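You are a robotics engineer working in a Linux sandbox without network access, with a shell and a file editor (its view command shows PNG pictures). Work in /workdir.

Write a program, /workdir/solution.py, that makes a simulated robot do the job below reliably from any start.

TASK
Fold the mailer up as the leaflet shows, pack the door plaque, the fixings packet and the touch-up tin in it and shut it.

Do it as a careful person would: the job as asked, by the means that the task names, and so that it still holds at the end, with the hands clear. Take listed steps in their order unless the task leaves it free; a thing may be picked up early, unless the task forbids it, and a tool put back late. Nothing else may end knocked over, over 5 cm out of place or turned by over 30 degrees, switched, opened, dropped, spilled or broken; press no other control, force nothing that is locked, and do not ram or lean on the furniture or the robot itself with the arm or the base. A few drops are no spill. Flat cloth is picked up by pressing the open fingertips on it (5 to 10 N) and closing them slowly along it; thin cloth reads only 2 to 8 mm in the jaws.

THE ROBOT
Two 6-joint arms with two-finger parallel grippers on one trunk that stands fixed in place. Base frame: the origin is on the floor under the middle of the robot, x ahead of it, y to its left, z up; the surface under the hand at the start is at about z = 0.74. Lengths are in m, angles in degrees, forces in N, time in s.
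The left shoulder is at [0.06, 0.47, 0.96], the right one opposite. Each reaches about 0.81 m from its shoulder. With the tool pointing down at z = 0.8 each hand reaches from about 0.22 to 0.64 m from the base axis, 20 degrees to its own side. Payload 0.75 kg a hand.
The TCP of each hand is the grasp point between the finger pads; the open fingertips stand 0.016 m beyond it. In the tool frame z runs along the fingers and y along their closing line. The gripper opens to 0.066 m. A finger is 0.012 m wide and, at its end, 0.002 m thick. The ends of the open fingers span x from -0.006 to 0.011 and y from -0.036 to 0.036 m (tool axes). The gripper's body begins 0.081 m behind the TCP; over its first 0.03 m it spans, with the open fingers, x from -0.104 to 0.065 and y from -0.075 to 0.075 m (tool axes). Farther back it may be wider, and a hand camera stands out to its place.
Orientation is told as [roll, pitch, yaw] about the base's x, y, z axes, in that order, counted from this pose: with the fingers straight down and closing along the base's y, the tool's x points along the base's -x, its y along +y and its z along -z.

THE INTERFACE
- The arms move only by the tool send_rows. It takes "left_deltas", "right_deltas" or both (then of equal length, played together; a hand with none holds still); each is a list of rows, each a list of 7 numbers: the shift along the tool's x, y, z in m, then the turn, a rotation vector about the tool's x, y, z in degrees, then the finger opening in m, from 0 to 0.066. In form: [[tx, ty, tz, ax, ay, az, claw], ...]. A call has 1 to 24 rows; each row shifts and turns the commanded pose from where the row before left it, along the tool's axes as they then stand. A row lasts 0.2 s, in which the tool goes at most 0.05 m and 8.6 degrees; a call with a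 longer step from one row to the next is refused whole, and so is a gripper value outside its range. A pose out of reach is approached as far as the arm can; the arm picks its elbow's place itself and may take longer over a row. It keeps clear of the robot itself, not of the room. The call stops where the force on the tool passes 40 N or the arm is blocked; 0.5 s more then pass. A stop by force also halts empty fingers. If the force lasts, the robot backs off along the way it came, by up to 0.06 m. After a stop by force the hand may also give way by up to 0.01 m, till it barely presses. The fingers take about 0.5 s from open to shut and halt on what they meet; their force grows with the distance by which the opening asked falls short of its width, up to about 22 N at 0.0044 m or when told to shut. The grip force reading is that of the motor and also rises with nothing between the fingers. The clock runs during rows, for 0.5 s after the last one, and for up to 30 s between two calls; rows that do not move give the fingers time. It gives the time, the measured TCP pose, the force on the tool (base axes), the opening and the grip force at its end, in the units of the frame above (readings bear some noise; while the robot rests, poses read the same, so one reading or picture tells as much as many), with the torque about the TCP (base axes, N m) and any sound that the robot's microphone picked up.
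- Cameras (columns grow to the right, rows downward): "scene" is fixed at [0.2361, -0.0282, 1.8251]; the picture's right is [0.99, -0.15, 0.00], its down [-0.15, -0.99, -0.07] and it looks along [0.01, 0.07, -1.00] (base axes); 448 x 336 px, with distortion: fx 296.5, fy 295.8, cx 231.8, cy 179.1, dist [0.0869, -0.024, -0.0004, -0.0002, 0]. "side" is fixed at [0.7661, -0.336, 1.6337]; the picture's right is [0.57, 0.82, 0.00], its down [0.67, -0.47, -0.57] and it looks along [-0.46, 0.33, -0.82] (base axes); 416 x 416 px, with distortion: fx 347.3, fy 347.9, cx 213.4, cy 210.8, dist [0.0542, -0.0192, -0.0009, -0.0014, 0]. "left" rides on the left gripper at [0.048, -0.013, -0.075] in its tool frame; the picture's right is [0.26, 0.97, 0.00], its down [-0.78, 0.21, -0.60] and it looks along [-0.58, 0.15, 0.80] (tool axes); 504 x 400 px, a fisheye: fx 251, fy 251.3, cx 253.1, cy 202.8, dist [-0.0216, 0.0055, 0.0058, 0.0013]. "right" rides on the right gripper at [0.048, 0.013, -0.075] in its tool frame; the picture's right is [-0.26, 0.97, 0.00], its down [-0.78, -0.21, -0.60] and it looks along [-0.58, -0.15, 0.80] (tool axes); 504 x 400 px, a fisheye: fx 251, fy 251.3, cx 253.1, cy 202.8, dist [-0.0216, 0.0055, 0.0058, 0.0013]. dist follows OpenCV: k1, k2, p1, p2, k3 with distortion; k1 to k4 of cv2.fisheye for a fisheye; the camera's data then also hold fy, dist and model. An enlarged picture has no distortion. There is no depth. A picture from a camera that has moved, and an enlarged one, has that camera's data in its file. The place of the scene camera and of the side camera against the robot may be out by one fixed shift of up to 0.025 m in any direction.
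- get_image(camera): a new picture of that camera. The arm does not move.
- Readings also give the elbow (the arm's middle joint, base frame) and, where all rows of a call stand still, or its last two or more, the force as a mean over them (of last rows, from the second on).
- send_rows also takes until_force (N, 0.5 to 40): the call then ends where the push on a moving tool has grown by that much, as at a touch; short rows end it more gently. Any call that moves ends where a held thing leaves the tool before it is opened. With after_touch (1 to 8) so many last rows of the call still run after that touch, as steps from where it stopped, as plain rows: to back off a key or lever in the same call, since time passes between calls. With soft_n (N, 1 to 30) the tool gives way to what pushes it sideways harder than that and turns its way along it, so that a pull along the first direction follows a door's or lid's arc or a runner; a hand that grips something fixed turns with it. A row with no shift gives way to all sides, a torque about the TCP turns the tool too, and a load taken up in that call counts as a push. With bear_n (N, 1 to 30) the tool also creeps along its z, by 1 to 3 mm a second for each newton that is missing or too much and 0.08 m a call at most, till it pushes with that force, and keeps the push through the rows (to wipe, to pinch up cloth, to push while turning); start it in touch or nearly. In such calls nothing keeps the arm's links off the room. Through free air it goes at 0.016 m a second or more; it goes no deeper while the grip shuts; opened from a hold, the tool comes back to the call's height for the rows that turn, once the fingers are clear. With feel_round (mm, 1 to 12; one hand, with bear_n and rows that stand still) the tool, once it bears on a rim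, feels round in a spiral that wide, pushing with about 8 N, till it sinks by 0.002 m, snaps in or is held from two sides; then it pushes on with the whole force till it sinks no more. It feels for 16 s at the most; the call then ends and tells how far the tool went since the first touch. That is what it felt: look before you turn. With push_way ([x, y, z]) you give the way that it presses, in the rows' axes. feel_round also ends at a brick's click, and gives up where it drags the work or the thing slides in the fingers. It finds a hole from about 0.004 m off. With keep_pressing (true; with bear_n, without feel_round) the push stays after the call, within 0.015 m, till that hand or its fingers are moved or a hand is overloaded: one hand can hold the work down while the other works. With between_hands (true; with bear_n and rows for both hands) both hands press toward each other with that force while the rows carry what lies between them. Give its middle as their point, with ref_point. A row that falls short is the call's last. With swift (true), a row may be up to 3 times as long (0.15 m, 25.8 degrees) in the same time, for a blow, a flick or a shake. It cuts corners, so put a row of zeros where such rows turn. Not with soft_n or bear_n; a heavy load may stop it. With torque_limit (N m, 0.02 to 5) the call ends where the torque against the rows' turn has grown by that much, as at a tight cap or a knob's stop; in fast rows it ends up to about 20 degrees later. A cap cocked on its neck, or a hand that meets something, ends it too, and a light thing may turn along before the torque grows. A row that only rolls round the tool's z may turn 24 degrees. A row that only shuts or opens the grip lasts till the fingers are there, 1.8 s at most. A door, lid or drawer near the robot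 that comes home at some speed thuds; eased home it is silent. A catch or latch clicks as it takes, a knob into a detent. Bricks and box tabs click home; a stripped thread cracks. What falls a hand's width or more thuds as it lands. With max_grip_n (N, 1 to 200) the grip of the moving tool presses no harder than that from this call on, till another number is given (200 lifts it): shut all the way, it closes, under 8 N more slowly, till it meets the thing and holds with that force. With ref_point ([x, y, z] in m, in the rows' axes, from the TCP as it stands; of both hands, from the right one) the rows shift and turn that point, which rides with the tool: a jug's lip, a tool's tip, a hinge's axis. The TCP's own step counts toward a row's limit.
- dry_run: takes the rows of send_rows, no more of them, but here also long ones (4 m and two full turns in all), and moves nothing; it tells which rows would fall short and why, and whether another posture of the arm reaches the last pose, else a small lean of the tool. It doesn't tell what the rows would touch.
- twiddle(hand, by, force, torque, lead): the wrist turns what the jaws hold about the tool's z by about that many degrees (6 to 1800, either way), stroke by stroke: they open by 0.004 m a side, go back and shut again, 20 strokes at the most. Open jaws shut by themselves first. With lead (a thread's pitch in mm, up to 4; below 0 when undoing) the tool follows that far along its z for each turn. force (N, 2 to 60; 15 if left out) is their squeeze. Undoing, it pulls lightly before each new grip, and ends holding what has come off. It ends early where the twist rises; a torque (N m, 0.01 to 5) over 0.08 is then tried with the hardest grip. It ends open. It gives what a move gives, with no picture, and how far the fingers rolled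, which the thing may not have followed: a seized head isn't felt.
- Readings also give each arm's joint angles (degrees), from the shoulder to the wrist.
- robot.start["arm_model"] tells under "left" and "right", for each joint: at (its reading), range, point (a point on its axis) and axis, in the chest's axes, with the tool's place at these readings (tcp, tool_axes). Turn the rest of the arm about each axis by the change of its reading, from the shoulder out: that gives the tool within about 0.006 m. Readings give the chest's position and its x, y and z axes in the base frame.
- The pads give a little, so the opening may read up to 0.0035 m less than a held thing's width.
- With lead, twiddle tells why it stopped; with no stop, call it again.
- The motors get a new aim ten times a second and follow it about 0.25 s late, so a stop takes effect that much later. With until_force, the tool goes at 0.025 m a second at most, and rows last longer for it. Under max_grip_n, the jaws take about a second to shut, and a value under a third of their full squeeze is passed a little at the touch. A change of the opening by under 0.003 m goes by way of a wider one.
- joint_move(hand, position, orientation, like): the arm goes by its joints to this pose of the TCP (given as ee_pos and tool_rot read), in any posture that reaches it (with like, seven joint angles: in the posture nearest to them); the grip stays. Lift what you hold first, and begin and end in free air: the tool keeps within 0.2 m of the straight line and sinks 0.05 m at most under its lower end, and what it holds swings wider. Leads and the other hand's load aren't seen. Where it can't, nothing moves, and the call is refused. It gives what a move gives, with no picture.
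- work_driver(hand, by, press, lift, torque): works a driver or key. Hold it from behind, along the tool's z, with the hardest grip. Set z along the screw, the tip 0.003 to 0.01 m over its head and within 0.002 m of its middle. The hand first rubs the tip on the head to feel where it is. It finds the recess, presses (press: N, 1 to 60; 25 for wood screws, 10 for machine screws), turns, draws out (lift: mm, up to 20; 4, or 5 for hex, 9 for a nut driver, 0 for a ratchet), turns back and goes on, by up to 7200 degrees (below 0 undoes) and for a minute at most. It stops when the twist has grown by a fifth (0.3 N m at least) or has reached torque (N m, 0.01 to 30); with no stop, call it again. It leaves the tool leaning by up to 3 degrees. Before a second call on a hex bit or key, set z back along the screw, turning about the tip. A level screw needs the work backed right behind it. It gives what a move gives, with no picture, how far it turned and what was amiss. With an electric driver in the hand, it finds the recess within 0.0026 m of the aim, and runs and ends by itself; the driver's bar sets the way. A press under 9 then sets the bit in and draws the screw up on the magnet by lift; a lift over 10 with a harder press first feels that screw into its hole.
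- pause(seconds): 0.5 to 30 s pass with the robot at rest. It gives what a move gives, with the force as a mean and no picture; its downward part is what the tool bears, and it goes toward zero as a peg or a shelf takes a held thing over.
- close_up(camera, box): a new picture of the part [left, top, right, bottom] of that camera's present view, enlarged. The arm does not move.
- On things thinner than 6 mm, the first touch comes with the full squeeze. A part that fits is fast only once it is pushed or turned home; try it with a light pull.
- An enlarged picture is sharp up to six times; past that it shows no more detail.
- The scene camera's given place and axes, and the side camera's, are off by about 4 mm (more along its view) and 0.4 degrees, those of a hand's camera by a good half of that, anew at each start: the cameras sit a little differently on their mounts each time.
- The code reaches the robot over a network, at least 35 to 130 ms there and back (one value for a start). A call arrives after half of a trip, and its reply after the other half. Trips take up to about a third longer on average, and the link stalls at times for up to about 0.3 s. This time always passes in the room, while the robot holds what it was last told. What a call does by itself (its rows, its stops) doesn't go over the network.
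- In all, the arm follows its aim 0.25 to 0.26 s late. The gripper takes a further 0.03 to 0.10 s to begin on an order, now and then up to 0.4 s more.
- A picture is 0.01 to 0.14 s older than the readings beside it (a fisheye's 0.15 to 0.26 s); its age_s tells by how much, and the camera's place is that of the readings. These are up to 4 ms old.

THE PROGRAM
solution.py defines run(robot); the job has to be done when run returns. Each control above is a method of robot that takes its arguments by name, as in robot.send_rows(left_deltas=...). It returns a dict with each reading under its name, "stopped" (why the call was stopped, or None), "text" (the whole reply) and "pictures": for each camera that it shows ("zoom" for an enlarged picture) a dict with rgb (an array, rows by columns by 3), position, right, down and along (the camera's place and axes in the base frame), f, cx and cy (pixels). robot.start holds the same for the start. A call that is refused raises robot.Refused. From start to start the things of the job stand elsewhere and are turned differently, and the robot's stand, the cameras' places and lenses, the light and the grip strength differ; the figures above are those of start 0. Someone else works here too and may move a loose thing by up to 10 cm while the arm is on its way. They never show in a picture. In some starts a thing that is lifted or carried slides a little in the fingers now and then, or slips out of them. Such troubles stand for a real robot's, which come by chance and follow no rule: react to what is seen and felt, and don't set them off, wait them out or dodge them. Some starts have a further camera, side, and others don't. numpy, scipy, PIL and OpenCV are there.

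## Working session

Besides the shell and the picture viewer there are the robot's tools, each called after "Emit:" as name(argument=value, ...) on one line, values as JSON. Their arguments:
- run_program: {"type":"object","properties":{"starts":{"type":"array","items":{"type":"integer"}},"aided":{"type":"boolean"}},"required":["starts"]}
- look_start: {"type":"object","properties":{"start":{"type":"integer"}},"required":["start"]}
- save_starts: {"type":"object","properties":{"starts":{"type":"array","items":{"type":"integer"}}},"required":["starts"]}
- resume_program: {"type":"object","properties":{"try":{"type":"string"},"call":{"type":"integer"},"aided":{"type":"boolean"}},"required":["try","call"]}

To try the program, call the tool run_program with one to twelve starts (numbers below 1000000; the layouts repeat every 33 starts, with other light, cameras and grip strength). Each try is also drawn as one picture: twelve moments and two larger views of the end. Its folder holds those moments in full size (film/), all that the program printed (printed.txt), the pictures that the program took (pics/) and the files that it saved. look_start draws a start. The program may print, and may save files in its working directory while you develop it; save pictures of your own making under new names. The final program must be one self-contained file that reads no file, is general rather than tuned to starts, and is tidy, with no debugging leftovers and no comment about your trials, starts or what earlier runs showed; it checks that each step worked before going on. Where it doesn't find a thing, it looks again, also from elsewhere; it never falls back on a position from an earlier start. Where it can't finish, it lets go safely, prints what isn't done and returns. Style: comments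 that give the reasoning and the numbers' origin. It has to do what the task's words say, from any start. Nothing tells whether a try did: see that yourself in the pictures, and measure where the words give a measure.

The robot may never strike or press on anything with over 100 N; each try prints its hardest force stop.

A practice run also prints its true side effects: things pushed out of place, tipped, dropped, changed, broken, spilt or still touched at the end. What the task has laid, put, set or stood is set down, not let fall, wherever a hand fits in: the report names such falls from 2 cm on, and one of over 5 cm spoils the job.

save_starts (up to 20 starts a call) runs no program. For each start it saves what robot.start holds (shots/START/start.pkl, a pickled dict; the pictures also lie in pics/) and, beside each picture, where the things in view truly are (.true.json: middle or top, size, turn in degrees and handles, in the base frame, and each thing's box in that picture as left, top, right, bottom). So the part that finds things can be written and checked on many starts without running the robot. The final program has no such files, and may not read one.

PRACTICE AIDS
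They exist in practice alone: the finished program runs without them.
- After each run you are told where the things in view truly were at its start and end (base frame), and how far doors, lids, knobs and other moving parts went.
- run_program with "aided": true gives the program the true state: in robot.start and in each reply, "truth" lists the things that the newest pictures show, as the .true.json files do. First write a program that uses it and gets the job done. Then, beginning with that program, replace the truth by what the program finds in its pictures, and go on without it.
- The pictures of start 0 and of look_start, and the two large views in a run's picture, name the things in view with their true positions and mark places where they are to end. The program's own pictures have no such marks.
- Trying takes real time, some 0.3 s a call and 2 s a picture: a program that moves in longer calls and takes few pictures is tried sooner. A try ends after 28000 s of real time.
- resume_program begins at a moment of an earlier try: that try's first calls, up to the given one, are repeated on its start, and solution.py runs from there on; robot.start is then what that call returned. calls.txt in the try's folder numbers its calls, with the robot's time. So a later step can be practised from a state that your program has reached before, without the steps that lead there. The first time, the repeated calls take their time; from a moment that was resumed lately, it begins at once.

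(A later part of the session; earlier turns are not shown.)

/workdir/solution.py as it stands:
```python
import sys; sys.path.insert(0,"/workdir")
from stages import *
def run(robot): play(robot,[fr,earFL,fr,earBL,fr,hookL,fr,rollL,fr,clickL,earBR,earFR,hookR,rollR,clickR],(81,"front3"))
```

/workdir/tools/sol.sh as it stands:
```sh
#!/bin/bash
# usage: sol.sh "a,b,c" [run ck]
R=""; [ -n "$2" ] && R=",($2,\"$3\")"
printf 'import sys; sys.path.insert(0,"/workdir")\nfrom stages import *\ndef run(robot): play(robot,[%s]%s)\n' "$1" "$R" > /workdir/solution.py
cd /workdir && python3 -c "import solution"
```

```bash
cd /workdir; cat stages.py
```

```text
from har import *
u=unit([.348,.937,0]); E=np.array([112,205.9,0])
def place(s): goto(s,Box(.30,-.025,np.radians(-110)))
def P(s,th,d,l=15,N=0,up=0,z=None,t=-1):
    Q=RX(th); p=Q@(E+u*d-[0,54,-t])+[0,54,1.5]
    if z is not None: p[2]=z
    return s.box.pose(p,tilt(l,69.6),-u,.04,-1,-N*Q@u+up*Q[:,2])
def H1(s,h,F=0): return s.box.pose((54,38,h),tilt(30,215),[-.6,.8,0],F=(0,0,-F))
def hold1(s):
    B=s.B
    B.move(left=[H1(s,60),H1(s,30)],right=[P(s,0,8,5,z=60),P(s,0,8,5,z=30)],free=True); see(s)
    B.move(left=[H1(s,12)],right=[P(s,0,8,5,z=12)],free=True); B.settle('left','right'); B.move(left=[H1(s,6),H1(s,6,14),None],step=.003); st(s,'held',force=True); s.h=H1(s,6,14); fix(s)
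K=('back','lid','wingR','earBR','front')
def back1(s):
    B=s.B; p=lambda tag:st(s,tag,K,f=(None,-1)); N,l=12,5
    B.move(right=[P(s,0,5,l,z=4),P(s,0,4,l,z=0),P(s,0,4,l,z=0,up=-3),None,P(s,0,-1,l,z=0,N=N,up=-2),None,P(s,0,-1,l,z=0,N=N,up=-6),None],step=.004); p('dig')
    B.move(right=[P(s,t,-1,l+t/2,N=N,up=1+t/20) for t in(0,3,6,9,12,15,18,21,24,27)]+[None]*5); p('up')
    B.move(right=[P(s,t,-1,l+t/2,N=N*t/27) for t in(22,17,12,8)]+[P(s,7,8,10)]); p('let go')
def back2(s):
    B=s.B; p=lambda tag:st(s,tag,K,f=(None,-1))
    B.move(right=[P(s,0,10,35,z=8),P(s,0,6,35,z=1),P(s,0,6,35,z=1,up=-3),None,P(s,0,-7,35,z=1,up=-2,N=2),None],step=.006); p('under')
    A=lambda t,most=0:P(s,t,-7,38,t=-3,up=torque(t,most,.4)/.145)
    B.move(right=[A(t) for t in range(4,31,4)]); p(30)
    B.move(right=[A(t) for t in range(34,71,4)]+[None]*10); p(70)
    B.move(right=[A(t,70) for t in range(66,33,-4)]+[P(s,33,25,38,t=-8)]); p('rest')
    B.move(right=[P(s,36,50,34)]); see(s); fix(s)
def out(s): goto(s,Box(.43,-.03,np.radians(-118)))
def FK(s,th,X=76,r=58,t=-1.5,load=0,m=45,g=None,off=None,k=.48,alpha=None):
    al,o,G=[np.interp(th,[15,28,40,50,65,85,100,120,140],v) for v in([26,28,30,31,31,30,29,28,26],[25,20,10,3,-5,-14,-20,-26,-33],[.036]*5+[.042,.046,.044,.033])]
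    return notch(s.box,th,X,r,alpha or al,o if off is None else off,G if g is None else g,t,m,.3*(th>60),k,load=load)
def H3(s,h,F=0): return s.box.pose((-25,-91,h),*ori(33,285,90),F=(0,0,-F))
def grip0(s):
    B=s.B; h,X='left',-50; mv=lambda W,**k:B.move(**{h:W},**k); A=lambda *a,**k:G(s,*a,X=X,h=h,**k); th=angs(s)['front']; p=lambda tag:st(s,tag,KF,f=(0,0),force=True); ex(s)
    def O(th,r,g,t=1.5,back=0):
        q=FR(s,th,r,34,GMU,g=.003,X=X,t=t-3); return (q[0]+q[1]@[0,SG[h]*(g-.003)/2,-back],q[1],g)
    mv([O(th,36,.03,5,.06),O(th,36,.03,5,.04)],free=True); ex(s,'front'); p('before')
    mv([O(th,36,.03,4),None],step=.012); p('round')
    mv([O(th,36,.018),O(th+6,35,.012),O(50,34,.008),O(55,33,.004),A(56,0,lead=0,mu=GMU),None,None]); p('pinched'); print(B.arm[h].opening)
    mv([A(t,d,mu=m) for t,d,m in((63,4,0),(70,6,5),(78,8,12),(86,12,20),(86,16,25))]+[None]); ex(s,'front',front=86); see(s); p('upright'); s.hold=(h,X); fix(s)
def carry(s,to):
    h,X=s.hold; b=s.box; W=[G(s,84,3,X=X,h=h)]; n=int(max(np.linalg.norm(to.o-b.o)/.01,abs(to.yaw-b.yaw)/.05))+1
    for t in np.arange(1,n+1)/n: s.box=Box(*(b.o+(to.o-b.o)*t)[:2],b.yaw+(to.yaw-b.yaw)*t); W.append(G(s,84,2,X=X,h=h))
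    s.B.move(**{h:W+[G(s,86,16,X=X,h=h),None]}); see(s); st(s,'carried'); fix(s)
def turn1(s): carry(s,Box(.42,-.03,np.radians(-94)))
GMU=-5
def FR(s,th,r,l,mu=15,g=.066,N=0,up=0,z=None,t=-1.5,X=-25,h='left'):
    Q=rot([np.radians(l),0,0])@rot([0,SG[h]*np.radians(mu),0]); p=arc((X,-54),(0,-1),th,r,t)
    if z is not None: p[2]=z
    a=np.radians(th); return s.box.pose(p,Q@[0,0,-1],Q@[0,-SG[h],0],g,SG[h],np.array([0,N*np.cos(a)+up*np.sin(a),up*np.cos(a)-N*np.sin(a)]))
KF=('front','back','lid','earFL','earFR','outerL')
def G(s,th,down=8,X=-25,h='left',lead=4,g=None,r=33,mu=None,lift=0):
    mu=25 if mu is None else mu
    p=FR(s,th,r,90-th-lead,mu,g=g or .003,X=X,h=h,t=-(g or .003)*500); d=s.box.R@[0,108-np.sqrt(108**2-lift**2),lift]/1000
    return (p[0]+d,p[1],g or 0,np.array([0,0,-down]))
def EAR(s,h,sy,th,e1,r,e3,g,F=(0,0)):
    """inner finger's tip in the wall's frame (e1 from the ear's hinge)"""
    sx=SG[h]; a=np.radians(th); E1=np.array([sx,0,0.]); E2=np.array([0,sy*np.cos(a),np.sin(a)]); E3=np.array([0,-sy*np.sin(a),np.cos(a)])
    al,o=np.radians([29,-5] if sy>0 else [40,-9]); ax=(E1*np.cos(al)+E2*np.sin(al))*np.cos(o)-E3*np.sin(o); f=sx*sy
    return s.box.pose(np.array([sx*89.9,sy*54,1.5])+e1*E1+r*E2+e3*E3,-ax,f*E3,g,f,F[0]*E1+F[1]*E3)
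def ear(s,h,sy,th,end=156):
    B=s.B; n='ear'+'FB'[sy>0]+h[0].upper(); w=('front','back')[sy>0]; fs=[None,None]; fs[h=='right']=SG[h]*sy
    p=lambda tag:st(s,tag,(n,w,'lid','wing'+n[-1]),f=(0,fs[1]) if h=='right' else (fs[0],0)); rho,r=39,30; mv=lambda W,**k:B.move(**{h:W},**k)
    def C(ph,load=1,g=None):
        a=np.radians(ph); f=load*torque(ph,0,.16)/.039*np.interp(ph,[100,130],[1,0]); rho=np.interp(ph,[100,140],[39,28]); e1=rho*np.cos(a)+1.5*np.sin(a); e3=rho*np.sin(a)-1.5*np.cos(a)
        return EAR(s,h,sy,th,e1,r,e3,g or np.interp(ph,[100,135],[.056,(e3+2)/1000]),F=(-f*np.sin(a),f*np.cos(a)))
    a0=min(angs(s).get(n,0),0); e=rho*np.sin(np.radians(a0))-16; ex(s); mv([EAR(s,h,sy,th,95,70,-10,.04),EAR(s,h,sy,th,70,45,e-2,.04)],free=True); mv([EAR(s,h,sy,th,rho+3,r,e,.04)],free=True); p('behind'); ex(s,n)
    mv([C(a) for a in np.linspace(a0+10,120,13)]); p(120)
    mv([C(a) for a in(130,140,150,end)]+[None]*2); p('shut'); print(B.arm[h].opening)
    B.take(B.robot.pause(seconds=2)); p('held')
    mv([C(a,0) for a in(150,135,120,105,90)]+[EAR(s,h,sy,th,35,r+15,rho,.05),EAR(s,h,sy,th,80,75,20,.05)]); ex(s,**{n:90}); see(s); p('rest')
def earFR(s): fix(s); s.B.travel(right=[s.box.pose((200,0,150),*ori(30,10,90),.04),PARK(s,'right')]); ear(s,'right',-1,85)
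def earBR(s): fix(s); ear(s,'right',1,87)
def earFL(s): fix(s); ear(s,'left',-1,85)
def earBL(s): fix(s); ear(s,'left',1,77)
def PARK(s,h): return s.box.pose((SG[h]*175,-40,110),*ori(40,90-SG[h]*95,0),.04)
def chain(o,t,i,c):
    """point on the outside of the inner wall, c from its hinge; direction along it; force that holds the chain so"""
    a=np.radians(np.cumsum([o,t,i])); D=np.stack([np.cos(a),np.sin(a)],1); H=np.array([93.3,1.5]); I=H+65*D[0]+6.9*D[1]; p=I+c*D[2]+1.5*np.array([D[2,1],-D[2,0]])
    arm=lambda v:[-v[1]/1000,v[0]/1000]
    F=np.linalg.lstsq([arm(p-H),arm(p-I)],[torque(o,0,.29),torque(i,0,.27)],rcond=.15)[0]
    return p,D[2],F
def SW(s,h,tip,lean,g,F=(0,0),Y=-28,fwd=0):
    """leading (inner) finger"""
    sx=SG[h]; Q=rot([0,sx*np.radians(lean),0])@rot([np.radians(fwd),0,0])
    return s.box.pose((sx*tip[0],Y,tip[1]),Q@[0,0,-1],Q@[-1,0,0],g,sx,(sx*F[0],0,F[1]))
HVO=[42,269,89]
def HV(s,h,F=0,Y=-29): return s.box.pose((38,Y,h),*ori(*HVO),F=(0,0,-F))
def lift1(s):
    B=s.B; p=lambda tag:st(s,tag,K,f=(0,1)); r0=angs(s)['back']; A=lambda *a,**k:FK(s,*a,**k); ex(s); top=85
    B.move(left=[H3(s,60),H3(s,30)],right=[A(r0,150,85,40),A(r0,125,80,-6)],free=True); see(s)
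    B.move(left=[H3(s,14)],right=[A(r0,112,76,-9)],free=True); B.settle('left','right'); B.move(left=[H3(s,7),H3(s,7,14),None],step=.003); fix(s); p('held')
    B.move(right=[A(r0,76,57,-9),None],step=.008); p('in'); ex(s,'back','earBR','wingR')
    def L(ph,th=None,g=.036,shut=False,**k):
        q=A(ph+28+ph/10 if th is None else th,g=g,**k); a=np.radians(ph); return (q[0]+s.box.R@[0,.108*(np.cos(a)-1),.108*np.sin(a)],q[1],0 if shut else g)
    B.move(right=[L(0,t=-4)]+[L(a) for a in range(5,41,5)]); p(40); ex(s,*s.skip,nose=top,front=top,back=36)
    B.move(right=[L(a) for a in range(45,top+1,5)]+[None]*8); p(top); ex(s,*s.skip,nose=50,front=50,back=30)
    B.move(right=[L(a) for a in range(top-5,49,-5)]); p(50)
    B.move(right=[L(50,g=g,off=o,X=x) for g,o,x in((.028,-8,74),(.02,-4,72),(.012,-2,72),(.004,-2,72))]+[L(50,g=.003,off=-2,X=72,shut=True),None,None]); p('pinched'); print(B.arm['right'].opening); ex(s,*s.skip,'front','floor')
    B.move(left=[H3(s,7),H3(s,30),s.box.pose((-25,-140,90),*ori(33,285,90))],step=.015); p('off'); ex(s,*s.skip[:3],nose=0,front=44,back=60)
    B.move(right=[L(a,64+a*.37,g=.003,off=-2,X=72,alpha=35,shut=True) for a in range(45,-1,-5)]+[None]); see(s); p('down'); fix(s); ex(s,*s.skip,front=38)
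    B.move(left=[HV(s,110),HV(s,60),HV(s,30)],free=True); B.move(left=[HV(s,14)],free=True); B.move(left=[HV(s,7),HV(s,7,16),None],step=.003); see(s); p('held'); fix(s)
def back5(s):
    B=s.B; p=lambda tag:st(s,tag,K,f=(0,1)); A=lambda *a,**k:FK(s,*a,**k); ex(s,'back','earBR','wingR',back=70,lid=0,front=38)
    B.move(right=[A(64,g=.02,off=-2,load=1),A(66,load=1),A(70,load=1)]); p(70); ex(s,*s.skip,back=122,lid=-10)
    B.move(right=[A(t,load=1) for t in np.linspace(75,122,9)]); p(122); ex(s,*s.skip,back=140,lid=-30)
    B.move(right=[A(t,load=1.15) for t in(127,132,137,141,144,146)]+[None]*2); p(146)
    B.take(B.robot.pause(seconds=20)); see(s); p('held'); ex(s,*s.skip,back=76,lid=0)
    B.move(right=[A(t,m=140,load=1) for t in np.linspace(135,86,9)]+[A(84,t=-16,g=.04)])
    B.move(left=[HV(s,7),HV(s,60),s.box.pose((-30,-130,100),*ori(36,275,90))]); see(s); p('rest'); fix(s)
def unfork(s): s.B.move(right=[FK(s,84,160,105,t=-16,g=.04)]); see(s); st(s,'unforked'); fix(s)



def skeys(h): n=h[0].upper(); return ('outer'+n,'top'+n,'inner'+n,'earF'+n,'earB'+n,'back','front')
def sp(s,h): return lambda tag:st(s,tag,skeys(h),f=(-1,None) if h=='left' else (None,1),force=True)
def SC(s,h,o_,ti,lean,g=0,load=1,c=33,**k):
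    Phi=o_+ti; e,d,F=chain(o_,ti/2,ti/2,65); fl=np.radians(90-(lean-26))
    if Phi<np.degrees(fl): tip=e-(65-c)*np.array([np.cos(fl),np.sin(fl)])-[1,0]
    else: tip,d,F=chain(o_,ti/2,ti/2,c)
    return SW(s,h,tip,lean,g,load*F,**k)
def SE(s,h,ti,c,lean,Y=-20,fwd=12):
    tip,d,F=chain(90,ti/2,ti/2,c); return SW(s,h,tip,lean,(95.3-tip[0])/np.cos(np.radians(lean))/1000,(0,min(F[1],0)),Y=Y,fwd=fwd)
def SP(s,h,g,down=0,z=26,Y=0,fwd=20,lean=0):
    q=SW(s,h,(90.6-max(g,.009)*500,z),lean,max(g,.009),(0,-down),Y=Y,fwd=fwd); return (q[0],q[1],g,q[3])
def rolled(s,h,q,deg):
    """pose q turned with the box about the bottom edge on side h"""
    o=s.box.p(SG[h]*95,0,0); Q=rot(s.box.R[:,1]*np.radians(SG[h]*deg)); return (o+Q@(q[0]-o),Q@q[1],*q[2:])
def hook(s,h,up,down):
    fix(s); B=s.B; n=h[0].upper(); o=HANDS[h=='left']; p=sp(s,h); ex(s,'front','outer'+n,'top'+n,'inner'+n)
    B.move(**{o:up,h:[SW(s,h,(230,110),40,0),SW(s,h,(245,50),44,0),SW(s,h,(243,8),46,0),None]},free=True); see(s); p('lifted'); shot(s,(SG[h]*120,0,30),80)
    B.move(**{h:[SW(s,h,(220,5),46,0),None]},step=.008); p('under')
    B.move(**{o:down,h:[SW(s,h,(218,7),46,0),SC(s,h,14,8,46),None,None]}); see(s); p('lowered'); fix(s)
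def hookR(s):
    fix(s); A=lambda *a,**k:G(s,*a,X=-50,**k)
    hook(s,'right',[A(84,3),A(64,0,lift=12),A(54,0,lift=44),None],[A(64,0,lift=14),A(80,3),A(86,16),None])
def hookL(s):
    fix(s); A=lambda deg,d:rolled(s,'right',SP(s,'right',0,d),deg)
    hook(s,'left',[A(0,4),A(8,2),A(14,2),None],[A(7,2),A(0,4),A(0,14),None])
def roll(s,h):
    B=s.B; p=sp(s,h); C=lambda *a,**k:SC(s,h,*a,**k); E=lambda *a,**k:SE(s,h,*a,**k); P=lambda *a,**k:SP(s,h,*a,**k); n=h[0].upper()
    mv=lambda W,**k:B.move(**{h:W},**k)
    mv([C(22,10,46),C(30,14,46),C(38,18,46),C(46,24,46),C(54,30,46,.01),C(62,38,46,.025),C(69,46,45,.04,Y=-26),C(75,55,42,.05,fwd=4,Y=-24)]); p('130')
    mv([C(81,65,38,.052,fwd=8,Y=-22),C(86,76,32,.052,fwd=10,Y=-20),C(90,90,28,.05,fwd=12,Y=-20),E(105,35,22),E(120,37,16),E(135,39,10),None]); p('225')
    mv([E(147,39,6),E(158,38,3),E(168,36,0),P(.014,z=34,Y=-15,fwd=14),None]); see(s); p('258'); fix(s); ex(s,'outer'+n,'top'+n,'inner'+n,'earF'+n,'earB'+n,**{'outer'+n:90,'top'+n:70,'inner'+n:110})
def palm(s,h):
    B=s.B; p=sp(s,h); P=lambda *a,**k:SP(s,h,*a,**k); mv=lambda W,**k:B.move(**{h:W},**k); f=43
    mv([P(.014,z=40,Y=36,fwd=28),P(.014,z=40,Y=38,fwd=f),P(.011,z=26,Y=38,fwd=f),None]); p('ready')
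    for z,d in((16,6),(16,14),(16,18),(16,22),(16,25),(16,28)):
        ok=mv([P(.0105,d,z=z,Y=39,fwd=f),None,None]); p((z,d))
        if not ok or 'click' in B.reply['text']: break
def rollR(s): roll(s,'right')
def rollL(s): roll(s,'left')
def palmR(s): palm(s,'right')
def palmL(s): palm(s,'left')
def holdR(s):
    B=s.B; P=lambda *a,**k:SP(s,'right',*a,**k); A=lambda *a,**k:G(s,*a,X=-50,**k); see(s); fix(s)
    B.move(right=[P(.02,z=30,Y=36,fwd=43),P(.02,z=30,Y=20,fwd=30),P(.02),None,P(0),None,None,P(0,14)]); ex(s,*s.skip,'front',front=88,back=83)
    B.move(left=[A(88,4),A(88,0,lead=0,g=.03),None,A(88,0,lead=0,g=.03,r=85),PARK(s,'left')]); see(s); st(s,'let go'); fix(s)
def earFL(s): fix(s); ear(s,'left',-1,85)
def earBL(s): fix(s); ear(s,'left',1,85)

# ---- new plan
OUT=[.37,-.01,-100]
def out(s): goto(s,Box(OUT[0],OUT[1],np.radians(OUT[2])))
H3O=[29,186,35]; WORK=[.395,.01,-97]; FPX=[25]
def H3(s,h,F=0): return s.box.pose((-25,-91,h),*ori(*H3O),F=(0,0,-F))
def BH(s,th,down=0,ph=0,g=0,t=None,up=0):
    q=notch(s.box,th,75,56,35,-2,max(g,.003),-1.5 if t is None else t); a=np.radians(ph)
    return (q[0]+s.box.R@[0,.108*(np.cos(a)-1),.108*np.sin(a)+up/1000],q[1],g,np.array([0,0,-down]))
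def fork(s):
    B=s.B; p=lambda tag:st(s,tag,K,f=(0,1),force=True); r0=angs(s)['back']; A=lambda *a,**k:FK(s,*a,**k); ex(s,back=r0,lid=9)
    B.travel(right=[s.box.pose((190,140,130),tilt(20,30),[-1,0,0],.036),A(r0,165,95,30)]); B.move(right=[A(r0,125,80,-6),A(r0,112,76,-9)],free=True); B.settle('right')
    B.move(right=[A(r0,76,57,-9),None],step=.008); p('in'); ex(s,'back','earBR','wingR','lid',back=62)
    B.move(right=[A(t,76-u,57-u,t=-1.5,load=1,alpha=27+8*u,off=np.interp(t,[21,28,40,50,62],[23,20,10,3,-2])) for u in np.linspace(.1,1,10) for t in [r0+(62-r0)*u]]); p('raised')
    f=BH(s,62)[1][:,1]*-torque(62,0,.48)/.056
    B.move(right=[(*BH(s,62,g=g)[:3],f) for g in(.03,.024,.018,.012,.006,0)]+[None,None,BH(s,58)]); see(s); p('pinched'); print(B.arm['right'].opening); fix(s)
def shift(s,to,th=58):
    b=s.box; W=[]; n=int(max(np.linalg.norm(to.o-b.o)/.012,abs(to.yaw-b.yaw)/.05))+1
    for t in np.arange(n+1)/n: s.box=Box(*(b.o+(to.o-b.o)*t)[:2],b.yaw+(to.yaw-b.yaw)*t); W.append(BH(s,th,up=3))
    return W+[BH(s,th+3,3)]
def carry2(s):
    B=s.B; p=lambda tag:st(s,tag,K,f=(0,1),force=True); ex(s,*s.skip,back=55)
    B.move(left=[H1(s,6),H1(s,50),s.box.pose((-30,0,90),*ori(*H3O))]); p('off')
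    B.move(right=shift(s,Box(WORK[0],WORK[1],np.radians(WORK[2])))+[None]); see(s); p('carried'); fix(s)
def lift2(s):
    B=s.B; p=lambda tag:st(s,tag,K,f=(0,1),force=True); top=60
    B.move(left=[H3(s,60),H3(s,30),H3(s,14)],free=True); B.move(left=[H3(s,7),H3(s,7,14),None],step=.003); p('held'); ex(s,*s.skip,nose=top,front=top,back=36)
    def L(ph):
        q=BH(s,np.interp(ph,[0,25,top],[61,66,top+36]),ph=ph); a=np.radians(ph); return (*q[:3],s.box.R@[0,-np.sin(a),np.cos(a)]*torque(ph,0,.48)/.13)
    B.move(right=[L(a) for a in range(4,top+1,4)]+[None]*8); see(s); p(top); ex(s,*s.skip,'front','floor')
    B.move(left=[H3(s,7),H3(s,30),s.box.pose((-70,-100,100),*ori(*H3O))],right=[BH(s,top+30,ph=top-6)],step=.015); p('off'); ex(s,*s.skip[:4],nose=0,front=30,back=62)
< truncated lines 192-220 >
...ix(s)
def hookL(s): fix(s); hook(s,'left',[BH(s,88,3),BH(s,76,ph=7),BH(s,70,ph=24),None],[BH(s,76,ph=8),BH(s,86,3),BH(s,92,16),None],Y=20)
def hookR(s):
    fix(s); A=lambda deg,d:rolled(s,'left',SP(s,'left',0,d),deg)
    hook(s,'right',[A(0,4),A(8,2),A(14,2),None],[A(7,2),A(0,4),A(0,14),None])
def roll(s,h,Y0=-28):
    B=s.B; p=sp(s,h); C=lambda *a,**k:SC(s,h,*a,**k); E=lambda *a,**k:SE(s,h,*a,fwd=17,Y=-19,**k); P=lambda *a,**k:SP(s,h,*a,**k); n=h[0].upper()
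    mv=lambda W,**k:B.move(**{h:W},**k); Y=np.linspace(Y0,-27,8)
    mv([C(*a,Y=y,fwd=f) for a,y,f in zip(((22,10,46),(30,14,46),(38,18,46),(46,24,46),(54,30,46,.01),(62,38,46,.025),(69,46,45,.04),(75,55,42,.05)),Y,(0,0,0,0,0,1,3,6))]); p('130')
    mv([C(81,65,38,.052,fwd=9,Y=-25),C(86,76,32,.052,fwd=13,Y=-24),C(90,90,28,.05,fwd=15,Y=-22),E(105,35,22),E(120,37,16),E(135,39,10),None]); p('225')
    mv([E(147,39,6),E(158,38,3),E(168,36,0),P(.014,z=34,Y=-15,fwd=19),None]); see(s); p('258'); fix(s); ex(s,*s.skip,'earF'+n,'earB'+n,**{'outer'+n:90,'top'+n:70,'inner'+n:110})
def rollL(s): roll(s,'left',20)
def PW(s,h,g,z,Y,fwd,down=0,X=85,lean=0,out=6): return SW(s,h,(X,z),lean,g,(out,-down),Y=Y,fwd=fwd)
def palm(s,h):
    B=s.B; p=sp(s,h); P=lambda *a,**k:PW(s,h,*a,**k); mv=lambda W,**k:B.move(**{h:W},**k); f=43
    mv([P(g,34,y,w,X=83,lean=l,out=3) for g,y,w,l in zip(np.linspace(.02,.066,8),np.linspace(-10,28,8),np.linspace(22,39,8),np.linspace(0,3,8))]+[P(.066,38,38,f,X=83,lean=3,out=4),P(.066,28,38,f,lean=3),None]); see(s); p('ready')
    for z,d in((16,14),(14,20),(14,25),(14,30),(14,35)):
        ok=mv([P(.066,z,39,f,d,lean=3),None,None]); p((z,d))
        if not ok or 'click' in B.reply['text']: break
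    mv([P(.066,30,36,f,X=82,lean=3,out=0)]); see(s); p('after'); fix(s)
HFO=[20,200,20]

def SP(s,h,g,down=0,z=30,Y=-6,fwd=30,lean=0):
    q=SW(s,h,(90.3-max(g,.009)*500,z),lean,max(g,.009),(0,-down),Y=Y,fwd=fwd); return (q[0],q[1],g,q[3])
def holdL(s):
    B=s.B; P=lambda *a,**k:SP(s,'left',*a,**k); W=lambda *a:PW(s,'left',*a,X=80,out=0); p=lambda tag:st(s,tag,f=(0,1),force=True)
    B.move(left=[W(.066,34,10,34),W(.045,32,-3,31),P(.024),P(.016),P(0),None,None,P(0,12)]); p('pinched'); print(B.arm['left'].opening)
    B.move(right=[BH(s,90,2),BH(s,88,g=.016,t=-8),FK(s,86,g=.03,t=-14,alpha=35,off=-2),FK(s,86,160,112,g=.03,t=-14,alpha=35,off=-2)]); ex(s,*s.skip[4:],back=83); see(s); p('let go'); fix(s)
def earBR(s): fix(s); ear(s,'right',1,angs(s)['back'])
def earFR(s): fix(s); s.B.travel(right=[s.box.pose((200,0,150),*ori(30,10,90),.04),EAR(s,'right',-1,88,95,70,-10,.04)]); ear(s,'right',-1,angs(s)['front'])
def palm(s,h):
    B=s.B; p=sp(s,h); P=lambda *a,**k:PW(s,h,*a,**k); mv=lambda W,**k:B.move(**{h:W},**k); f=41
    mv([P(g,z,y,w,X=x,lean=l,out=o) for g,z,y,w,l,x,o in zip(np.linspace(.02,.066,8),np.linspace(30,22,8),np.linspace(-10,32,8),np.linspace(22,39,8),np.linspace(0,3,8),np.linspace(76,70,8),np.zeros(8))]+[P(.066,24,39,f,X=74,lean=3,out=1),P(.066,24,39,f,lean=3),None]); see(s); p('ready'); fix(s)
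    for z,d in((12,12),(10,20),(10,25),(10,30),(10,34)):
        ok=mv([P(.066,z,41,f,d,lean=3),None,None]); p((z,d))
        if not ok or 'click' in B.reply['text']: break
    mv([P(.066,30,36,f,X=82,lean=3,out=0)]); see(s); p('after'); fix(s)
def earBR(s): fix(s); s.B.travel(right=[EAR(s,'right',1,88,110,90,-10,.04)]); ear(s,'right',1,angs(s)['back'])

def click(s,h):
    B=s.B; p=sp(s,h); P=lambda *a,**k:SP(s,h,*a,**k); mv=lambda W,**k:B.move(**{h:W},**k)
    mv([P(.016,z=32,Y=-12,fwd=24),P(.014,Y=-8),P(0,Y=-8),None,None,P(0,10,Y=-8)]); p('pinched'); print(B.arm[h].opening)
    if h=='left': B.move(right=[BH(s,90,2),BH(s,88,g=.016,t=-8),FK(s,86,g=.03,t=-14,alpha=35,off=-2),FK(s,86,160,112,g=.03,t=-14,alpha=35,off=-2)]); ex(s,*s.skip[4:],back=83); see(s); p('let go'); fix(s)
    y=s.box.tip(B.arm[h])[1]
    for i in range(4):
        mv([P(0,20,Y=y,lean=7),P(0,20,Y=y,lean=-7),None]); p('rocked')
        if 'click' in B.reply['text']: break
    mv([P(0,4,Y=y),P(.02,Y=y),None]); see(s); p('open'); fix(s)
    if h=='left': mv([P(.016),P(0),None,None,P(0,12)]); p('holds')
    else: mv([P(.03,z=100,Y=-30)])
def clickL(s): click(s,'left')
def clickR(s): click(s,'right')
XH=np.array([1.,0,0])
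def LID(b,lam):
    a=np.radians([b,b+lam]); return np.array([0,54+65*np.cos(a[0]),1.5+65*np.sin(a[0])]),np.array([0,np.cos(a[1]),np.sin(a[1])]),np.array([0,-np.sin(a[1]),np.cos(a[1])])
TFA=[5,-1]
def TF(s,lam,tau,g=0,lead=0,back=0,b=83,load=0):
    """fork on the tuck's right corner"""
    O,E2,E3=LID(b,lam); _,T2,T3=LID(b,lam+tau); _,H2,H3=LID(b,lam+tau+lead); a=np.radians(TFA[0]); ax=np.cos(a)*H2+np.sin(a)*XH
    return s.box.pose(O+104.7*E2+12*T2+45*XH+back*ax,-ax,TFA[1]*H3,g,0,-load*E3)
def tuck1(s):
    B=s.B; fix(s); p=lambda tag:st(s,tag,('back','lid','tuck'),force=True); l0,b=angs(s)['lid'],angs(s)['back']; A=lambda *a,**k:TF(s,*a,b=b,**k); ex(s,lid=l0,back=b)
    B.travel(right=[A(l0,0,.05,back=110),A(l0,0,.05,back=70)]); ex(s,'tuck','lid'); B.move(right=[A(l0,0,.05),A(l0,0,.02),A(l0,0),None,None],free=True); p('pinched'); ex(s,*s.skip,lid=-38,tuck=100)
    B.move(right=[A(l0+(-38-l0)*u,100*u,lead=8*min(1,3*u),load=4*u) for u in np.linspace(.1,1,10)]+[None]*8); see(s); p('bent'); shot(s,(0,80,120),120)
    B.move(right=[A(-30,78,lead=4,load=2),A(-20,55),A(-20,55,.04),None,A(-20,55,.04,back=80)]); ex(s,lid=-20,tuck=55); see(s); p('rest'); fix(s)
def unholdL(s):
    P=lambda *a,**k:SP(s,'left',*a,**k); s.B.move(left=[P(0,0),P(.025),None,P(.025,z=100,Y=-30)]); see(s); st(s,'free'); fix(s)
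WFA=[3,1]
def WING(b,lam,h,om):
    O,E2,E3=LID(b,lam); a=np.radians(om); E1=SG[h]*XH; return O+82*E1,E2,np.cos(a)*E1+np.sin(a)*E3,np.cos(a)*E3-np.sin(a)*E1
def WF(s,h,lam,om,g=0,lead=0,back=0,b=83):
    O,E2,W2,_=WING(b,lam,h,om); _,_,H2,H3=WING(b,lam,h,om+lead); a=np.radians(WFA[0]); ax=np.cos(a)*H2+np.sin(a)*E2
    return s.box.pose(O+55*E2+15*W2+back*ax,-ax,-WFA[1]*SG[h]*H3,g)
KW=('back','lid','tuck','wingL','wingR')
def both(f): return {h:f(h) for h in HANDS}
def wings1(s):
    B=s.B; fix(s); p=lambda tag:st(s,tag,KW); l0,b=angs(s)['lid'],angs(s)['back']; A=lambda *a,**k:WF(s,*a,b=b,**k)
    B.travel(**both(lambda h:[A(h,l0,0,.05,back=110)])); ex(s,'wingL','wingR'); B.move(**both(lambda h:[A(h,l0,0,.05,back=50),A(h,l0,0,.05),A(h,l0,0,.02),A(h,l0,0,.005),None]),free=True); p('forked')
    B.move(**both(lambda h:[A(h,l0,o,.005,lead=min(o,10)) for o in(5,15,25,35,45,55,62)]+[None]*6)); see(s); p('bent')
    B.move(**both(lambda h:[A(h,l0,48,.005,lead=5),A(h,l0,33,.005),A(h,l0,33,.04),A(h,l0,33,.04,back=70)])); ex(s,wingL=33,wingR=33); see(s); p('rest'); fix(s)
WPO=[60,10,0]
def WP(s,h,lam,om,off=0,b=83,load=0):
    O,E2,W2,W3=WING(b,lam,h,om); z,y=ori(WPO[0],90-SG[h]*(90-WPO[1]),SG[h]*WPO[2])
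    return s.box.pose(O+66*E2+42*W2-(3+off)*W3,z,y,0,0,load*W3*torque(om,0,.26)/.042)
def wings2(s):
    B=s.B; fix(s); p=lambda tag:st(s,tag,KW); l0,b=angs(s)['lid'],angs(s)['back']; A=lambda *a,**k:WP(s,*a,b=b,**k); w0={h:angs(s)['wing'+h[0].upper()] for h in HANDS}
    B.move(**both(lambda h:[A(h,l0,-5,25),A(h,l0,w0[h],12)]),free=True); p('behind'); ex(s,'wingL','wingR')
    B.move(**both(lambda h:[A(h,l0,o,load=u) for o,u in zip(np.linspace(w0[h],94,9),np.linspace(0,1,9))]+[None]*2)); p('in'); ex(s,*s.skip,lid=15)
    B.move(**both(lambda h:[A(h,l,94,load=1) for l in np.linspace(l0,20,8)[1:]])); p(20); ex(s,*s.skip,lid=50)
    B.move(**both(lambda h:[A(h,l,94,load=1) for l in np.linspace(20,52,8)[1:]]+[None]*4)); see(s); p(52); shot(s,(0,0,70),110)
    B.move(**both(lambda h:[A(h,52,90,0),A(h,52,90,25),A(h,45,90,60)])); see(s); p('rest'); fix(s); ex(s,wingL=90,wingR=90,lid=45)
TPO=[33,245,90]; BSO=[68,20,0]
def TP(s,lam,tau,off=0,a=42,b=83,load=0):
    O,E2,E3=LID(b,lam); _,T2,T3=LID(b,lam+tau); c=O+104.7*E2+a*T2
    return s.box.pose(c-(3+off)*T3,*ori(*TPO),0,0,load*T3*torque(tau,100,.42)/a*1000)
def BS(s,off=0,b=83,z=52,F=0,X=10): return s.box.pose((X,54+z/np.tan(np.radians(b))+3+off,z),*ori(*BSO),0,0,(0,-F,0))
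def tuck2(s):
    B=s.B; fix(s); p=lambda tag:st(s,tag,KW+('front',),force=True); l0,b,t0=[angs(s)[k] for k in('lid','back','tuck')]; A=lambda *a,**k:TP(s,*a,b=b,**k)
    B.travel(left=[s.box.pose((-110,-50,200),*ori(33,215,45)),A(l0,t0,40)],right=[BS(s,25,z=90,X=120)]); ex(s,'tuck','back'); B.move(left=[None,A(l0,t0,6)],right=[BS(s,15),BS(s,1)],free=True); p('ready'); ex(s,*s.skip,lid=60)
    T=[(l0,t0,0,0),(l0+2,t0+10,1,0),(54,78,1,1),(56,88,1,3),(58,98,1,5),(61,104,1,6)]
    B.move(left=[A(l,t,load=u) for l,t,u,f in T]+[None],right=[BS(s,F=f) for l,t,u,f in T]+[None]); see(s); p('bent'); shot(s,(0,0,70),110); ex(s,*s.skip,lid=70)
    B.move(left=[A(l,104,load=1) for l in(64,67,70,73,76)]+[None]); see(s); p('entered'); shot(s,(0,0,70),110)
    B.move(left=[A(77,97,load=.5),A(77,90,10),A(70,80,30)],right=[BS(s,F=3),BS(s,3),BS(s,30,z=80)]); see(s); p('free'); fix(s); ex(s,'lid',lid=75,tuck=95)
def LP(s,lam,off=0,F=0,b=83):
    O,E2,E3=LID(b,lam); return s.box.pose(O+85*E2-(3+off)*E3,*ori(20,215,0),0,0,(0,0,-F))
def press(s):
    B=s.B; fix(s); p=lambda tag:st(s,tag,KW+('front',),force=True); l0,b=[angs(s)[k] for k in('lid','back')]; A=lambda *a,**k:LP(s,*a,b=b,**k)
    B.move(left=[A(l0-25,20),A(l0,20),A(l0,5)],free=True); B.move(left=[A(l,F=f) for l,f in zip(np.linspace(l0,99,7),np.linspace(2,9,7))]+[None]*5); see(s); p('pressed')
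    B.take(B.robot.pause(seconds=3)); B.move(left=[A(97),A(90,10),A(85,60)]); see(s); p('free'); B.take(B.robot.pause(seconds=10)); see(s); p('later'); shot(s,(0,0,50),110)
TFA=[85,-1]
def TF(s,lam,tau,g=.02,lead=0,back=0,b=83,load=0):
    """fork on the tuck's right edge"""
    O,E2,E3=LID(b,lam); _,T2,T3=LID(b,lam+tau); _,H2,H3=LID(b,lam+tau+lead); a=np.radians(TFA[0]); ax=np.cos(a)*np.array([0,0,1.])+np.sin(a)*XH
    return s.box.pose(O+104.7*E2+24*T2+58*XH+back*ax,-ax,TFA[1]*H3,g,0,-load*E3)
def tuck1(s):
    B=s.B; fix(s); p=lambda tag:st(s,tag,('back','lid','tuck'),force=True); l0,b=angs(s)['lid'],angs(s)['back']; A=lambda *a,**k:TF(s,*a,b=b,**k); ex(s,lid=l0,back=b)
    B.travel(right=[A(l0,0,.05,back=90)]); ex(s,'tuck','lid'); B.move(right=[A(l0,0,.05),A(l0,0,.018),A(l0,0,lead=25),None],free=True); p('forked'); ex(s,*s.skip,lid=-38,tuck=100)
    B.move(right=[A(l0+(-38-l0)*u,100*u,lead=42,load=4*u) for u in np.linspace(.1,1,10)]+[None]*8); see(s); p('bent'); shot(s,(0,80,120),120)
    B.move(right=[A(-30,78,lead=36,load=2),A(-20,55,lead=20),A(-20,55,.04),A(-20,55,.04,back=80)]); ex(s,lid=-20,tuck=55); see(s); p('rest'); fix(s)
def wing(s,h):
    B=s.B; fix(s); p=lambda tag:st(s,tag,KW); l0,b=angs(s)['lid'],angs(s)['back']; A=lambda *a,**k:WP(s,h,*a,b=b,**k); mv=lambda W,**k:B.move(**{h:W},**k); n='wing'+h[0].upper()
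    q=A(l0,0,30); B.travel(**{h:[s.box.pose((SG[h]*190,0,140),*ori(45,90-SG[h]*85,0)),(q[0]+s.box.R@[SG[h]*.07,0,.01],*q[1:3])]}); mv([q,A(l0,0,12)],free=True); p('behind'); ex(s,n)
    mv([A(l0+d,o,load=.7) for o,d in((0,2),(10,5),(20,8),(30,10),(40,11),(50,11),(60,10),(70,9),(78,8))]+[None]*4); see(s); p('bent')
    mv([A(l0+7,55),A(l0+5,35,5),A(l0+5,30,40)]); ex(s,**{n:40,'lid':l0+6}); see(s); p('rest'); fix(s)
def wingR(s): wing(s,'right')
def wingL(s): wing(s,'left')
def hold(s,h,Y=-6):
    B=s.B; fix(s); P=lambda *a,**k:SP(s,h,*a,**k)
    B.travel(**{h:[s.box.pose((SG[h]*190,-20,130),*ori(30,90-SG[h]*130,0),.03),P(.03,z=100,Y=-45)]}); B.move(**{h:[P(.03,Y=Y),P(.016,Y=Y),P(0,Y=Y),None,None,P(0,12,Y=Y)]}); st(s,'holds')
def unhold(s,h):
    P=lambda *a,**k:SP(s,h,*a,**k); y=s.box.tip(s.B.arm[h])[1] if not getattr(s,'dry',0) else -6; s.B.move(**{h:[P(0,0,Y=y),P(.025,Y=y),None,P(.025,z=100,Y=-45)]}); see(s); st(s,'free'); fix(s)
def holdR(s): hold(s,'right')
def unholdL(s): unhold(s,'left')
def unholdR(s): unhold(s,'right')
def wings2(s):
    B=s.B; fix(s); p=lambda tag:st(s,tag,KW); l0,b=angs(s)['lid'],angs(s)['back']; A=lambda *a,**k:WP(s,*a,b=b,**k); w0={h:angs(s)['wing'+h[0].upper()] for h in HANDS}
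    B.travel(**both(lambda h:[s.box.pose((SG[h]*190,0,140),*ori(45,90-SG[h]*85,0)),A(h,l0,w0[h],40)])); B.move(**both(lambda h:[A(h,l0,w0[h],10)]),free=True); p('behind'); ex(s,'wingL','wingR')
    B.move(**both(lambda h:[A(h,l0,o,load=u) for o,u in zip(np.linspace(w0[h],94,9),np.linspace(0,1,9))]+[None]*2)); p('in'); ex(s,*s.skip,lid=15)
    B.move(**both(lambda h:[A(h,l,94,load=1) for l in np.linspace(l0,20,8)[1:]])); p(20); ex(s,*s.skip,lid=50)
    B.move(**both(lambda h:[A(h,l,94,load=1) for l in np.linspace(20,52,8)[1:]]+[None]*4)); see(s); p(52); shot(s,(0,0,70),110)
    B.move(**both(lambda h:[A(h,52,90,0),A(h,52,90,25),A(h,45,90,60)])); see(s); p('rest'); fix(s); ex(s,wingL=90,wingR=90,lid=45)
def click(s,h):
    B=s.B; p=sp(s,h); P=lambda *a,**k:SP(s,h,*a,fwd=24,**k); mv=lambda W,**k:B.move(**{h:W},**k); y=2
    mv([P(.022,z=32,Y=-10),P(.022,Y=y),P(.014,Y=y),P(0,Y=y),None,None,P(0,10,Y=y)]); see(s); p('pinched'); print(B.arm[h].opening); fix(s)
    for i in range(5):
        mv([P(0,20,Y=y,lean=7),P(0,20,Y=y,lean=-7),None]); p('rocked')
        if 'click' in B.reply['text']: break
    else: raise Trouble('no click')
    mv([P(0,4,Y=y),P(.02,Y=y),None]); see(s); p('open'); fix(s)
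    if h=='left':
        mv([SP(s,h,.016),SP(s,h,0),None,None,SP(s,h,0,12)]); p('holds')
        B.move(right=[BH(s,90,2),BH(s,88,g=.016,t=-8),FK(s,86,g=.03,t=-14,alpha=35,off=-2),FK(s,86,160,112,g=.03,t=-14,alpha=35,off=-2)]); ex(s,*s.skip[4:],back=83); see(s); p('let go'); fix(s)
    else: mv([P(.03,z=100,Y=-30)])
def fr(s): see(s,'scene','side','left','right'); print('front',LAST['front'])
def slide(s,h,to):
    fix(s); b=s.box; y=b.tip(s.B.arm[h])[1] if not getattr(s,'dry',0) else -6; W=[SP(s,h,0,1,Y=y)]; n=int(max(np.linalg.norm(to.o-b.o)/.008,abs(to.yaw-b.yaw)/.04))+1
    for t in np.arange(1,n+1)/n: s.box=Box(*(b.o+(to.o-b.o)*t)[:2],b.yaw+(to.yaw-b.yaw)*t); W.append(SP(s,h,0,0,Y=y))
    s.B.move(**{h:W+[SP(s,h,0,12,Y=y),None]}); see(s); st(s,'slid'); fix(s)
W2=[.385,0,-85]
def slideL(s): slide(s,'left',Box(W2[0],W2[1],np.radians(W2[2])))
def slideL2(s): slide(s,'left',Box(.365,0,np.radians(-90)))
def hookR(s):
    fix(s); y=s.box.tip(s.B.arm['left'])[1] if not getattr(s,'dry',0) else -6; A=lambda deg,d:rolled(s,'left',SP(s,'left',0,d,Y=y),deg)
    hook(s,'right',[A(0,4),A(8,2),A(14,2),None],[A(7,2),A(0,4),A(0,10),None])
def tuck1(s):
    B=s.B; fix(s); p=lambda tag:st(s,tag,('back','lid','tuck'),force=True); l0,b=angs(s)['lid'],angs(s)['back']; A=lambda *a,**k:TF(s,*a,b=b,**k); ex(s,lid=l0,back=b)
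    B.travel(right=[A(l0,0,.05,back=90)]); ex(s,'tuck','lid'); B.move(right=[A(l0,0,.05),A(l0,0,.018),A(l0,0,lead=25),None],free=True); p('forked'); ex(s,*s.skip,lid=-38,tuck=100)
    B.move(right=[A(l0+(-48-l0)*u,105*u,lead=42,load=4*u) for u in np.linspace(.1,1,10)]+[None]*12); see(s); p('bent')
    B.move(right=[A(-35,85,lead=36,load=2),A(-22,65,lead=20),A(-22,60,.03,lead=10)]); see(s); p('eased'); B.move(right=[A(-22,60,.05),A(-22,60,.05,back=80)]); ex(s,lid=-20,tuck=55); see(s); p('rest'); fix(s)
```

```bash
cd /workdir; tools/sol.sh slideL,earBR,earFR,hookR,rollR,clickR,slideL2,tuck1,wingR,holdR,unholdL,wingL,unholdR 85 clickL; cat solution.py
```

```text
import sys; sys.path.insert(0,"/workdir")
from stages import *
def run(robot): play(robot,[slideL,earBR,earFR,hookR,rollR,clickR,slideL2,tuck1,wingR,holdR,unholdL,wingL,unholdR],(85,"clickL"))
```

Emit:
resume_program(try="085_start27", call=123, aided=true)

```text
start 27: the program ran to its end; ended at 315 s after 87 calls; force stops 0; side effects: none; picture: runs/086_start27/film.png
truly, at the start (base frame, m): mailer middle [0.324, -0.002, 0.741], turned -87.0 degrees; door plaque middle [0.3, 0.336, 0.748], turned 127.0 degrees; mailer inside top [0.328, -0.002, 0.743], turned -87.0 degrees; fixings packet middle [0.381, -0.291, 0.748], turned 132.0 degrees; touch-up tin middle [0.486, -0.314, 0.748], turned -162.0 degrees; mailer left back ear middle [0.403, 0.116, 0.741], turned to 0.0 degrees (shut 90.0, open 0.0); mailer left lid wing middle [0.49, 0.112, 0.741], turned to 0.0 degrees (shut 90.0, open 0.0); mailer left outer wall middle [0.317, 0.124, 0.741], turned to -0.0 degrees (shut 90.0, open 0.0); mailer left wall top middle [0.316, 0.16, 0.741], turned to 0.0 degrees (shut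 90.0, open 0.0); mailer back wall middle [0.41, 0.002, 0.741], turned to -0.0 degrees (shut 90.0, open 0.0); mailer left inner wall middle [0.314, 0.195, 0.741], turned to 0.0 degrees (shut 90.0, open 0.0); mailer lid middle [0.495, 0.006, 0.741], turned to -0.0 degrees (shut 90.0, open 0.0); mailer left front ear middle [0.233, 0.107, 0.741], turned to -0.0 degrees (shut 90.0, open 0.0); mailer tuck flap middle [0.576, 0.011, 0.741], turned to -0.0 degrees (shut 90.0, open 0.0); mailer front wall middle [0.238, -0.006, 0.741], turned to 0.0 degrees (shut 90.0, open 0.0); mailer right back ear middle [0.414, -0.111, 0.741], turned to 0.0 degrees (shut 90.0, open 0.0)
truly, at the end (base frame, m): mailer middle [0.364, 0.001, 0.741], turned -89.0 degrees; door plaque middle [0.3, 0.336, 0.748], turned 127.0 degrees; mailer inside top [0.368, 0.001, 0.743], turned -89.0 degrees; fixings packet middle [0.399, -0.246, 0.748], turned 119.0 degrees; touch-up tin middle [0.486, -0.314, 0.748], turned -162.0 degrees; mailer left lid wing middle [0.42, 0.102, 0.86], turned to 39.5 degrees (shut 90.0, open 0.0); mailer right wall top middle [0.365, -0.089, 0.807], turned to 78.4 degrees (shut 90.0, open 0.0); mailer right front ear middle [0.333, -0.089, 0.774], turned to 89.4 degrees (shut 90.0, open 0.0); mailer right inner wall middle [0.365, -0.085, 0.776], turned to 100.9 degrees (shut 90.0, open 0.0); mailer right outer wall middle [0.365, -0.092, 0.774], turned to 89.6 degrees (shut 90.0, open 0.0); mailer right lid wing middle [0.426, -0.101, 0.86], turned to 29.7 degrees (shut 90.0, open 0.0); mailer right back ear middle [0.4, -0.089, 0.775], turned to 89.4 degrees (shut 90.0, open 0.0); mailer front wall middle [0.308, 0.0, 0.774], turned to 85.3 degrees (shut 90.0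, open 0.0); mailer left wall top middle [0.363, 0.091, 0.807], turned to 80.1 degrees (shut 90.0, open 0.0); mailer left back ear middle [0.398, 0.092, 0.775], turned to 89.4 degrees (shut 90.0, open 0.0); mailer left outer wall middle [0.363, 0.095, 0.774], turned to 89.6 degrees (shut 90.0, open 0.0)
truly, parts that move: mailer left back ear turns from 90 (shut) to 0 (open) degrees: 0 at the start, 0 to 160.8 on the way, 89.4 at the end; mailer left lid wing turns from 90 (shut) to 0 (open) degrees: 0 at the start, -0.5 to 79 on the way, 39.5 at the end; mailer left outer wall turns from 90 (shut) to 0 (open) degrees: -0 at the start, -0 to 90.4 on the way, 89.6 at the end; mailer left wall top turns from 90 (shut) to 0 (open) degrees: 0 at the start, 0 to 86.5 on the way, 80.1 at the end; mailer back wall turns from 90 (shut) to 0 (open) degrees: -0 at the start, -0 to 88.8 on the way, 82.7 at the end; mailer left inner wall turns from 90 (shut) to 0 (open) degrees: 0 at the start, -0.1 to 108.6 on the way, 99.2 at the end; mailer lid turns from 90 (shut) to 0 (open) degrees: -0 at the start, -48.6 to 12.9 on the way, -7.8 at the end; mailer left front ear turns from 90 (shut) to 0 (open) degrees: -0 at the start, -13.9 to 145.4 on the way, 89.4 at the end
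1]-0 t0 earBR=88.7 earFR=89.1 innerR=7.1 outerR=86 topR=19.6
225 230s R[60,-24,31]F[9,-8,4] M[-1,-1,1]-0 t0 earBR=89.7 earFR=89.7 front=85.4 innerR=66.6 outerR=90.1 topR=83.4
   >> 232.6 ['stopped in row 8 (right hand): the held thing left the tool; the commanded pose is now the measured one']
258 234s R[81,-17,35]F[-15,9,-6] M[1,1,2]+1 t0 earBR=89.4 earFR=89.4 innerR=104.8 outerR=89.5 topR=68
== rollR call 159
pinched 237s R[84,0,31]F[-4,2,18] M[0,1,1]+1 t0 earBR=89.5 earFR=89.5 innerR=110.6 outerR=90 topR=69.4
0.0082
   >> 239.5 ['heard: click, click']
rocked 240s R[84,-2,29]F[12,-8,28] M[1,0,1]+0 t0 earBR=90 earFR=90 innerR=100.2 outerR=90.4 topR=80.2
open 242s R[79,3,33]F[2,-1,-8] M[1,0,1]+0 t0 earBR=89.4 earFR=89.4 innerR=100.7 outerR=89.6 topR=78.6
== clickR call 167
slid 246s L[-90,6,30] R[84,2,102] M[-1,2,2]+1 t0 earBL=89.5 earBR=89.4 earFL=89.5 earFR=89.4 innerL=100 innerR=100.7 outerL=90 outerR=89.6 topL=80.4 topR=78.6 wingR=-1.3
== slideL2 call 170
forked 257s L[-89,5,30]F[2,2,22] R[55,59,194]F[3,-5,4] M[-1,0,2]+0 t0 back=82.8 lid=8.7 tuck=-1.3
bent 263s L[-89,5,30]F[1,2,22] R[57,134,140]F[1,-9,10] M[-1,1,1]+0 t0 back=82.4 lid=-48.6 tuck=101.6
eased 266s L[-89,5,30]F[1,2,22] R[57,104,187]F[5,-6,-1] M[-1,1,2]+0 t0 back=82.5 lid=-14.2 tuck=36.1
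rest 268s L[-89,5,30]F[0,2,23] R[138,101,188]F[-4,13,-9] M[-1,-1,1]-1 t0 back=82.5 lid=-20.3 tuck=44.6
== tuck1 call 183
behind 279s L[-89,5,30] R[121,104,121] M[0,0,1]-0 t0 back=82.6 wingL=0.2 wingR=8.5
bent 282s L[-90,5,29] R[92,46,148] M[0,-1,5]-0 t2 back=82.7 lid=0.6 wingL=0.2 wingR=62.2
rest 284s L[-89,5,29] R[140,100,120] M[0,-1,3]-0 t1 back=82.7 wingL=0.2 wingR=29.8
== wingR call 192
holds 294s L[-89,5,29] R[88,-4,31] M[0,0,1]+0 t0 earBL=89.4 earBR=89.5 earFL=89.4 earFR=89.5 front=85.3 innerL=99.3 innerR=101.6 outerL=89.6 outerR=89.9 topL=81 topR=78.8
== holdR call 195
free 297s L[-90,-46,99] R[88,-4,31] M[0,0,2]+0 t0 earBR=89.5 earFL=89.4 earFR=89.5 front=85.3 innerL=99.2 innerR=101.4 outerL=89.6 outerR=89.9 topL=80.1 topR=79 wingR=29.7
== unholdL call 198
behind 307s L[-123,85,129] R[88,-4,31] M[0,0,2]+0 t0 back=82.7 wingL=3 wingR=29.7
bent 310s L[-92,19,134] R[88,-5,31] M[0,-1,3]+0 t1 wingL=79 wingR=29.7
rest 311s L[-138,80,130] R[89,-5,31] M[0,-1,3]+0 t1 back=82.7 wingL=39.6 wingR=29.7
== wingL call 207
free 314s L[-138,83,130] R[89,-44,104] M[0,0,1]+1 t0 earBL=89.4 earBR=89.4 earFR=89.4 front=85.3 innerR=100.9 outerL=89.6 outerR=89.6 topL=80.1 topR=78.4 wingL=39.5 wingR=29.7
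== unholdR call 210
```

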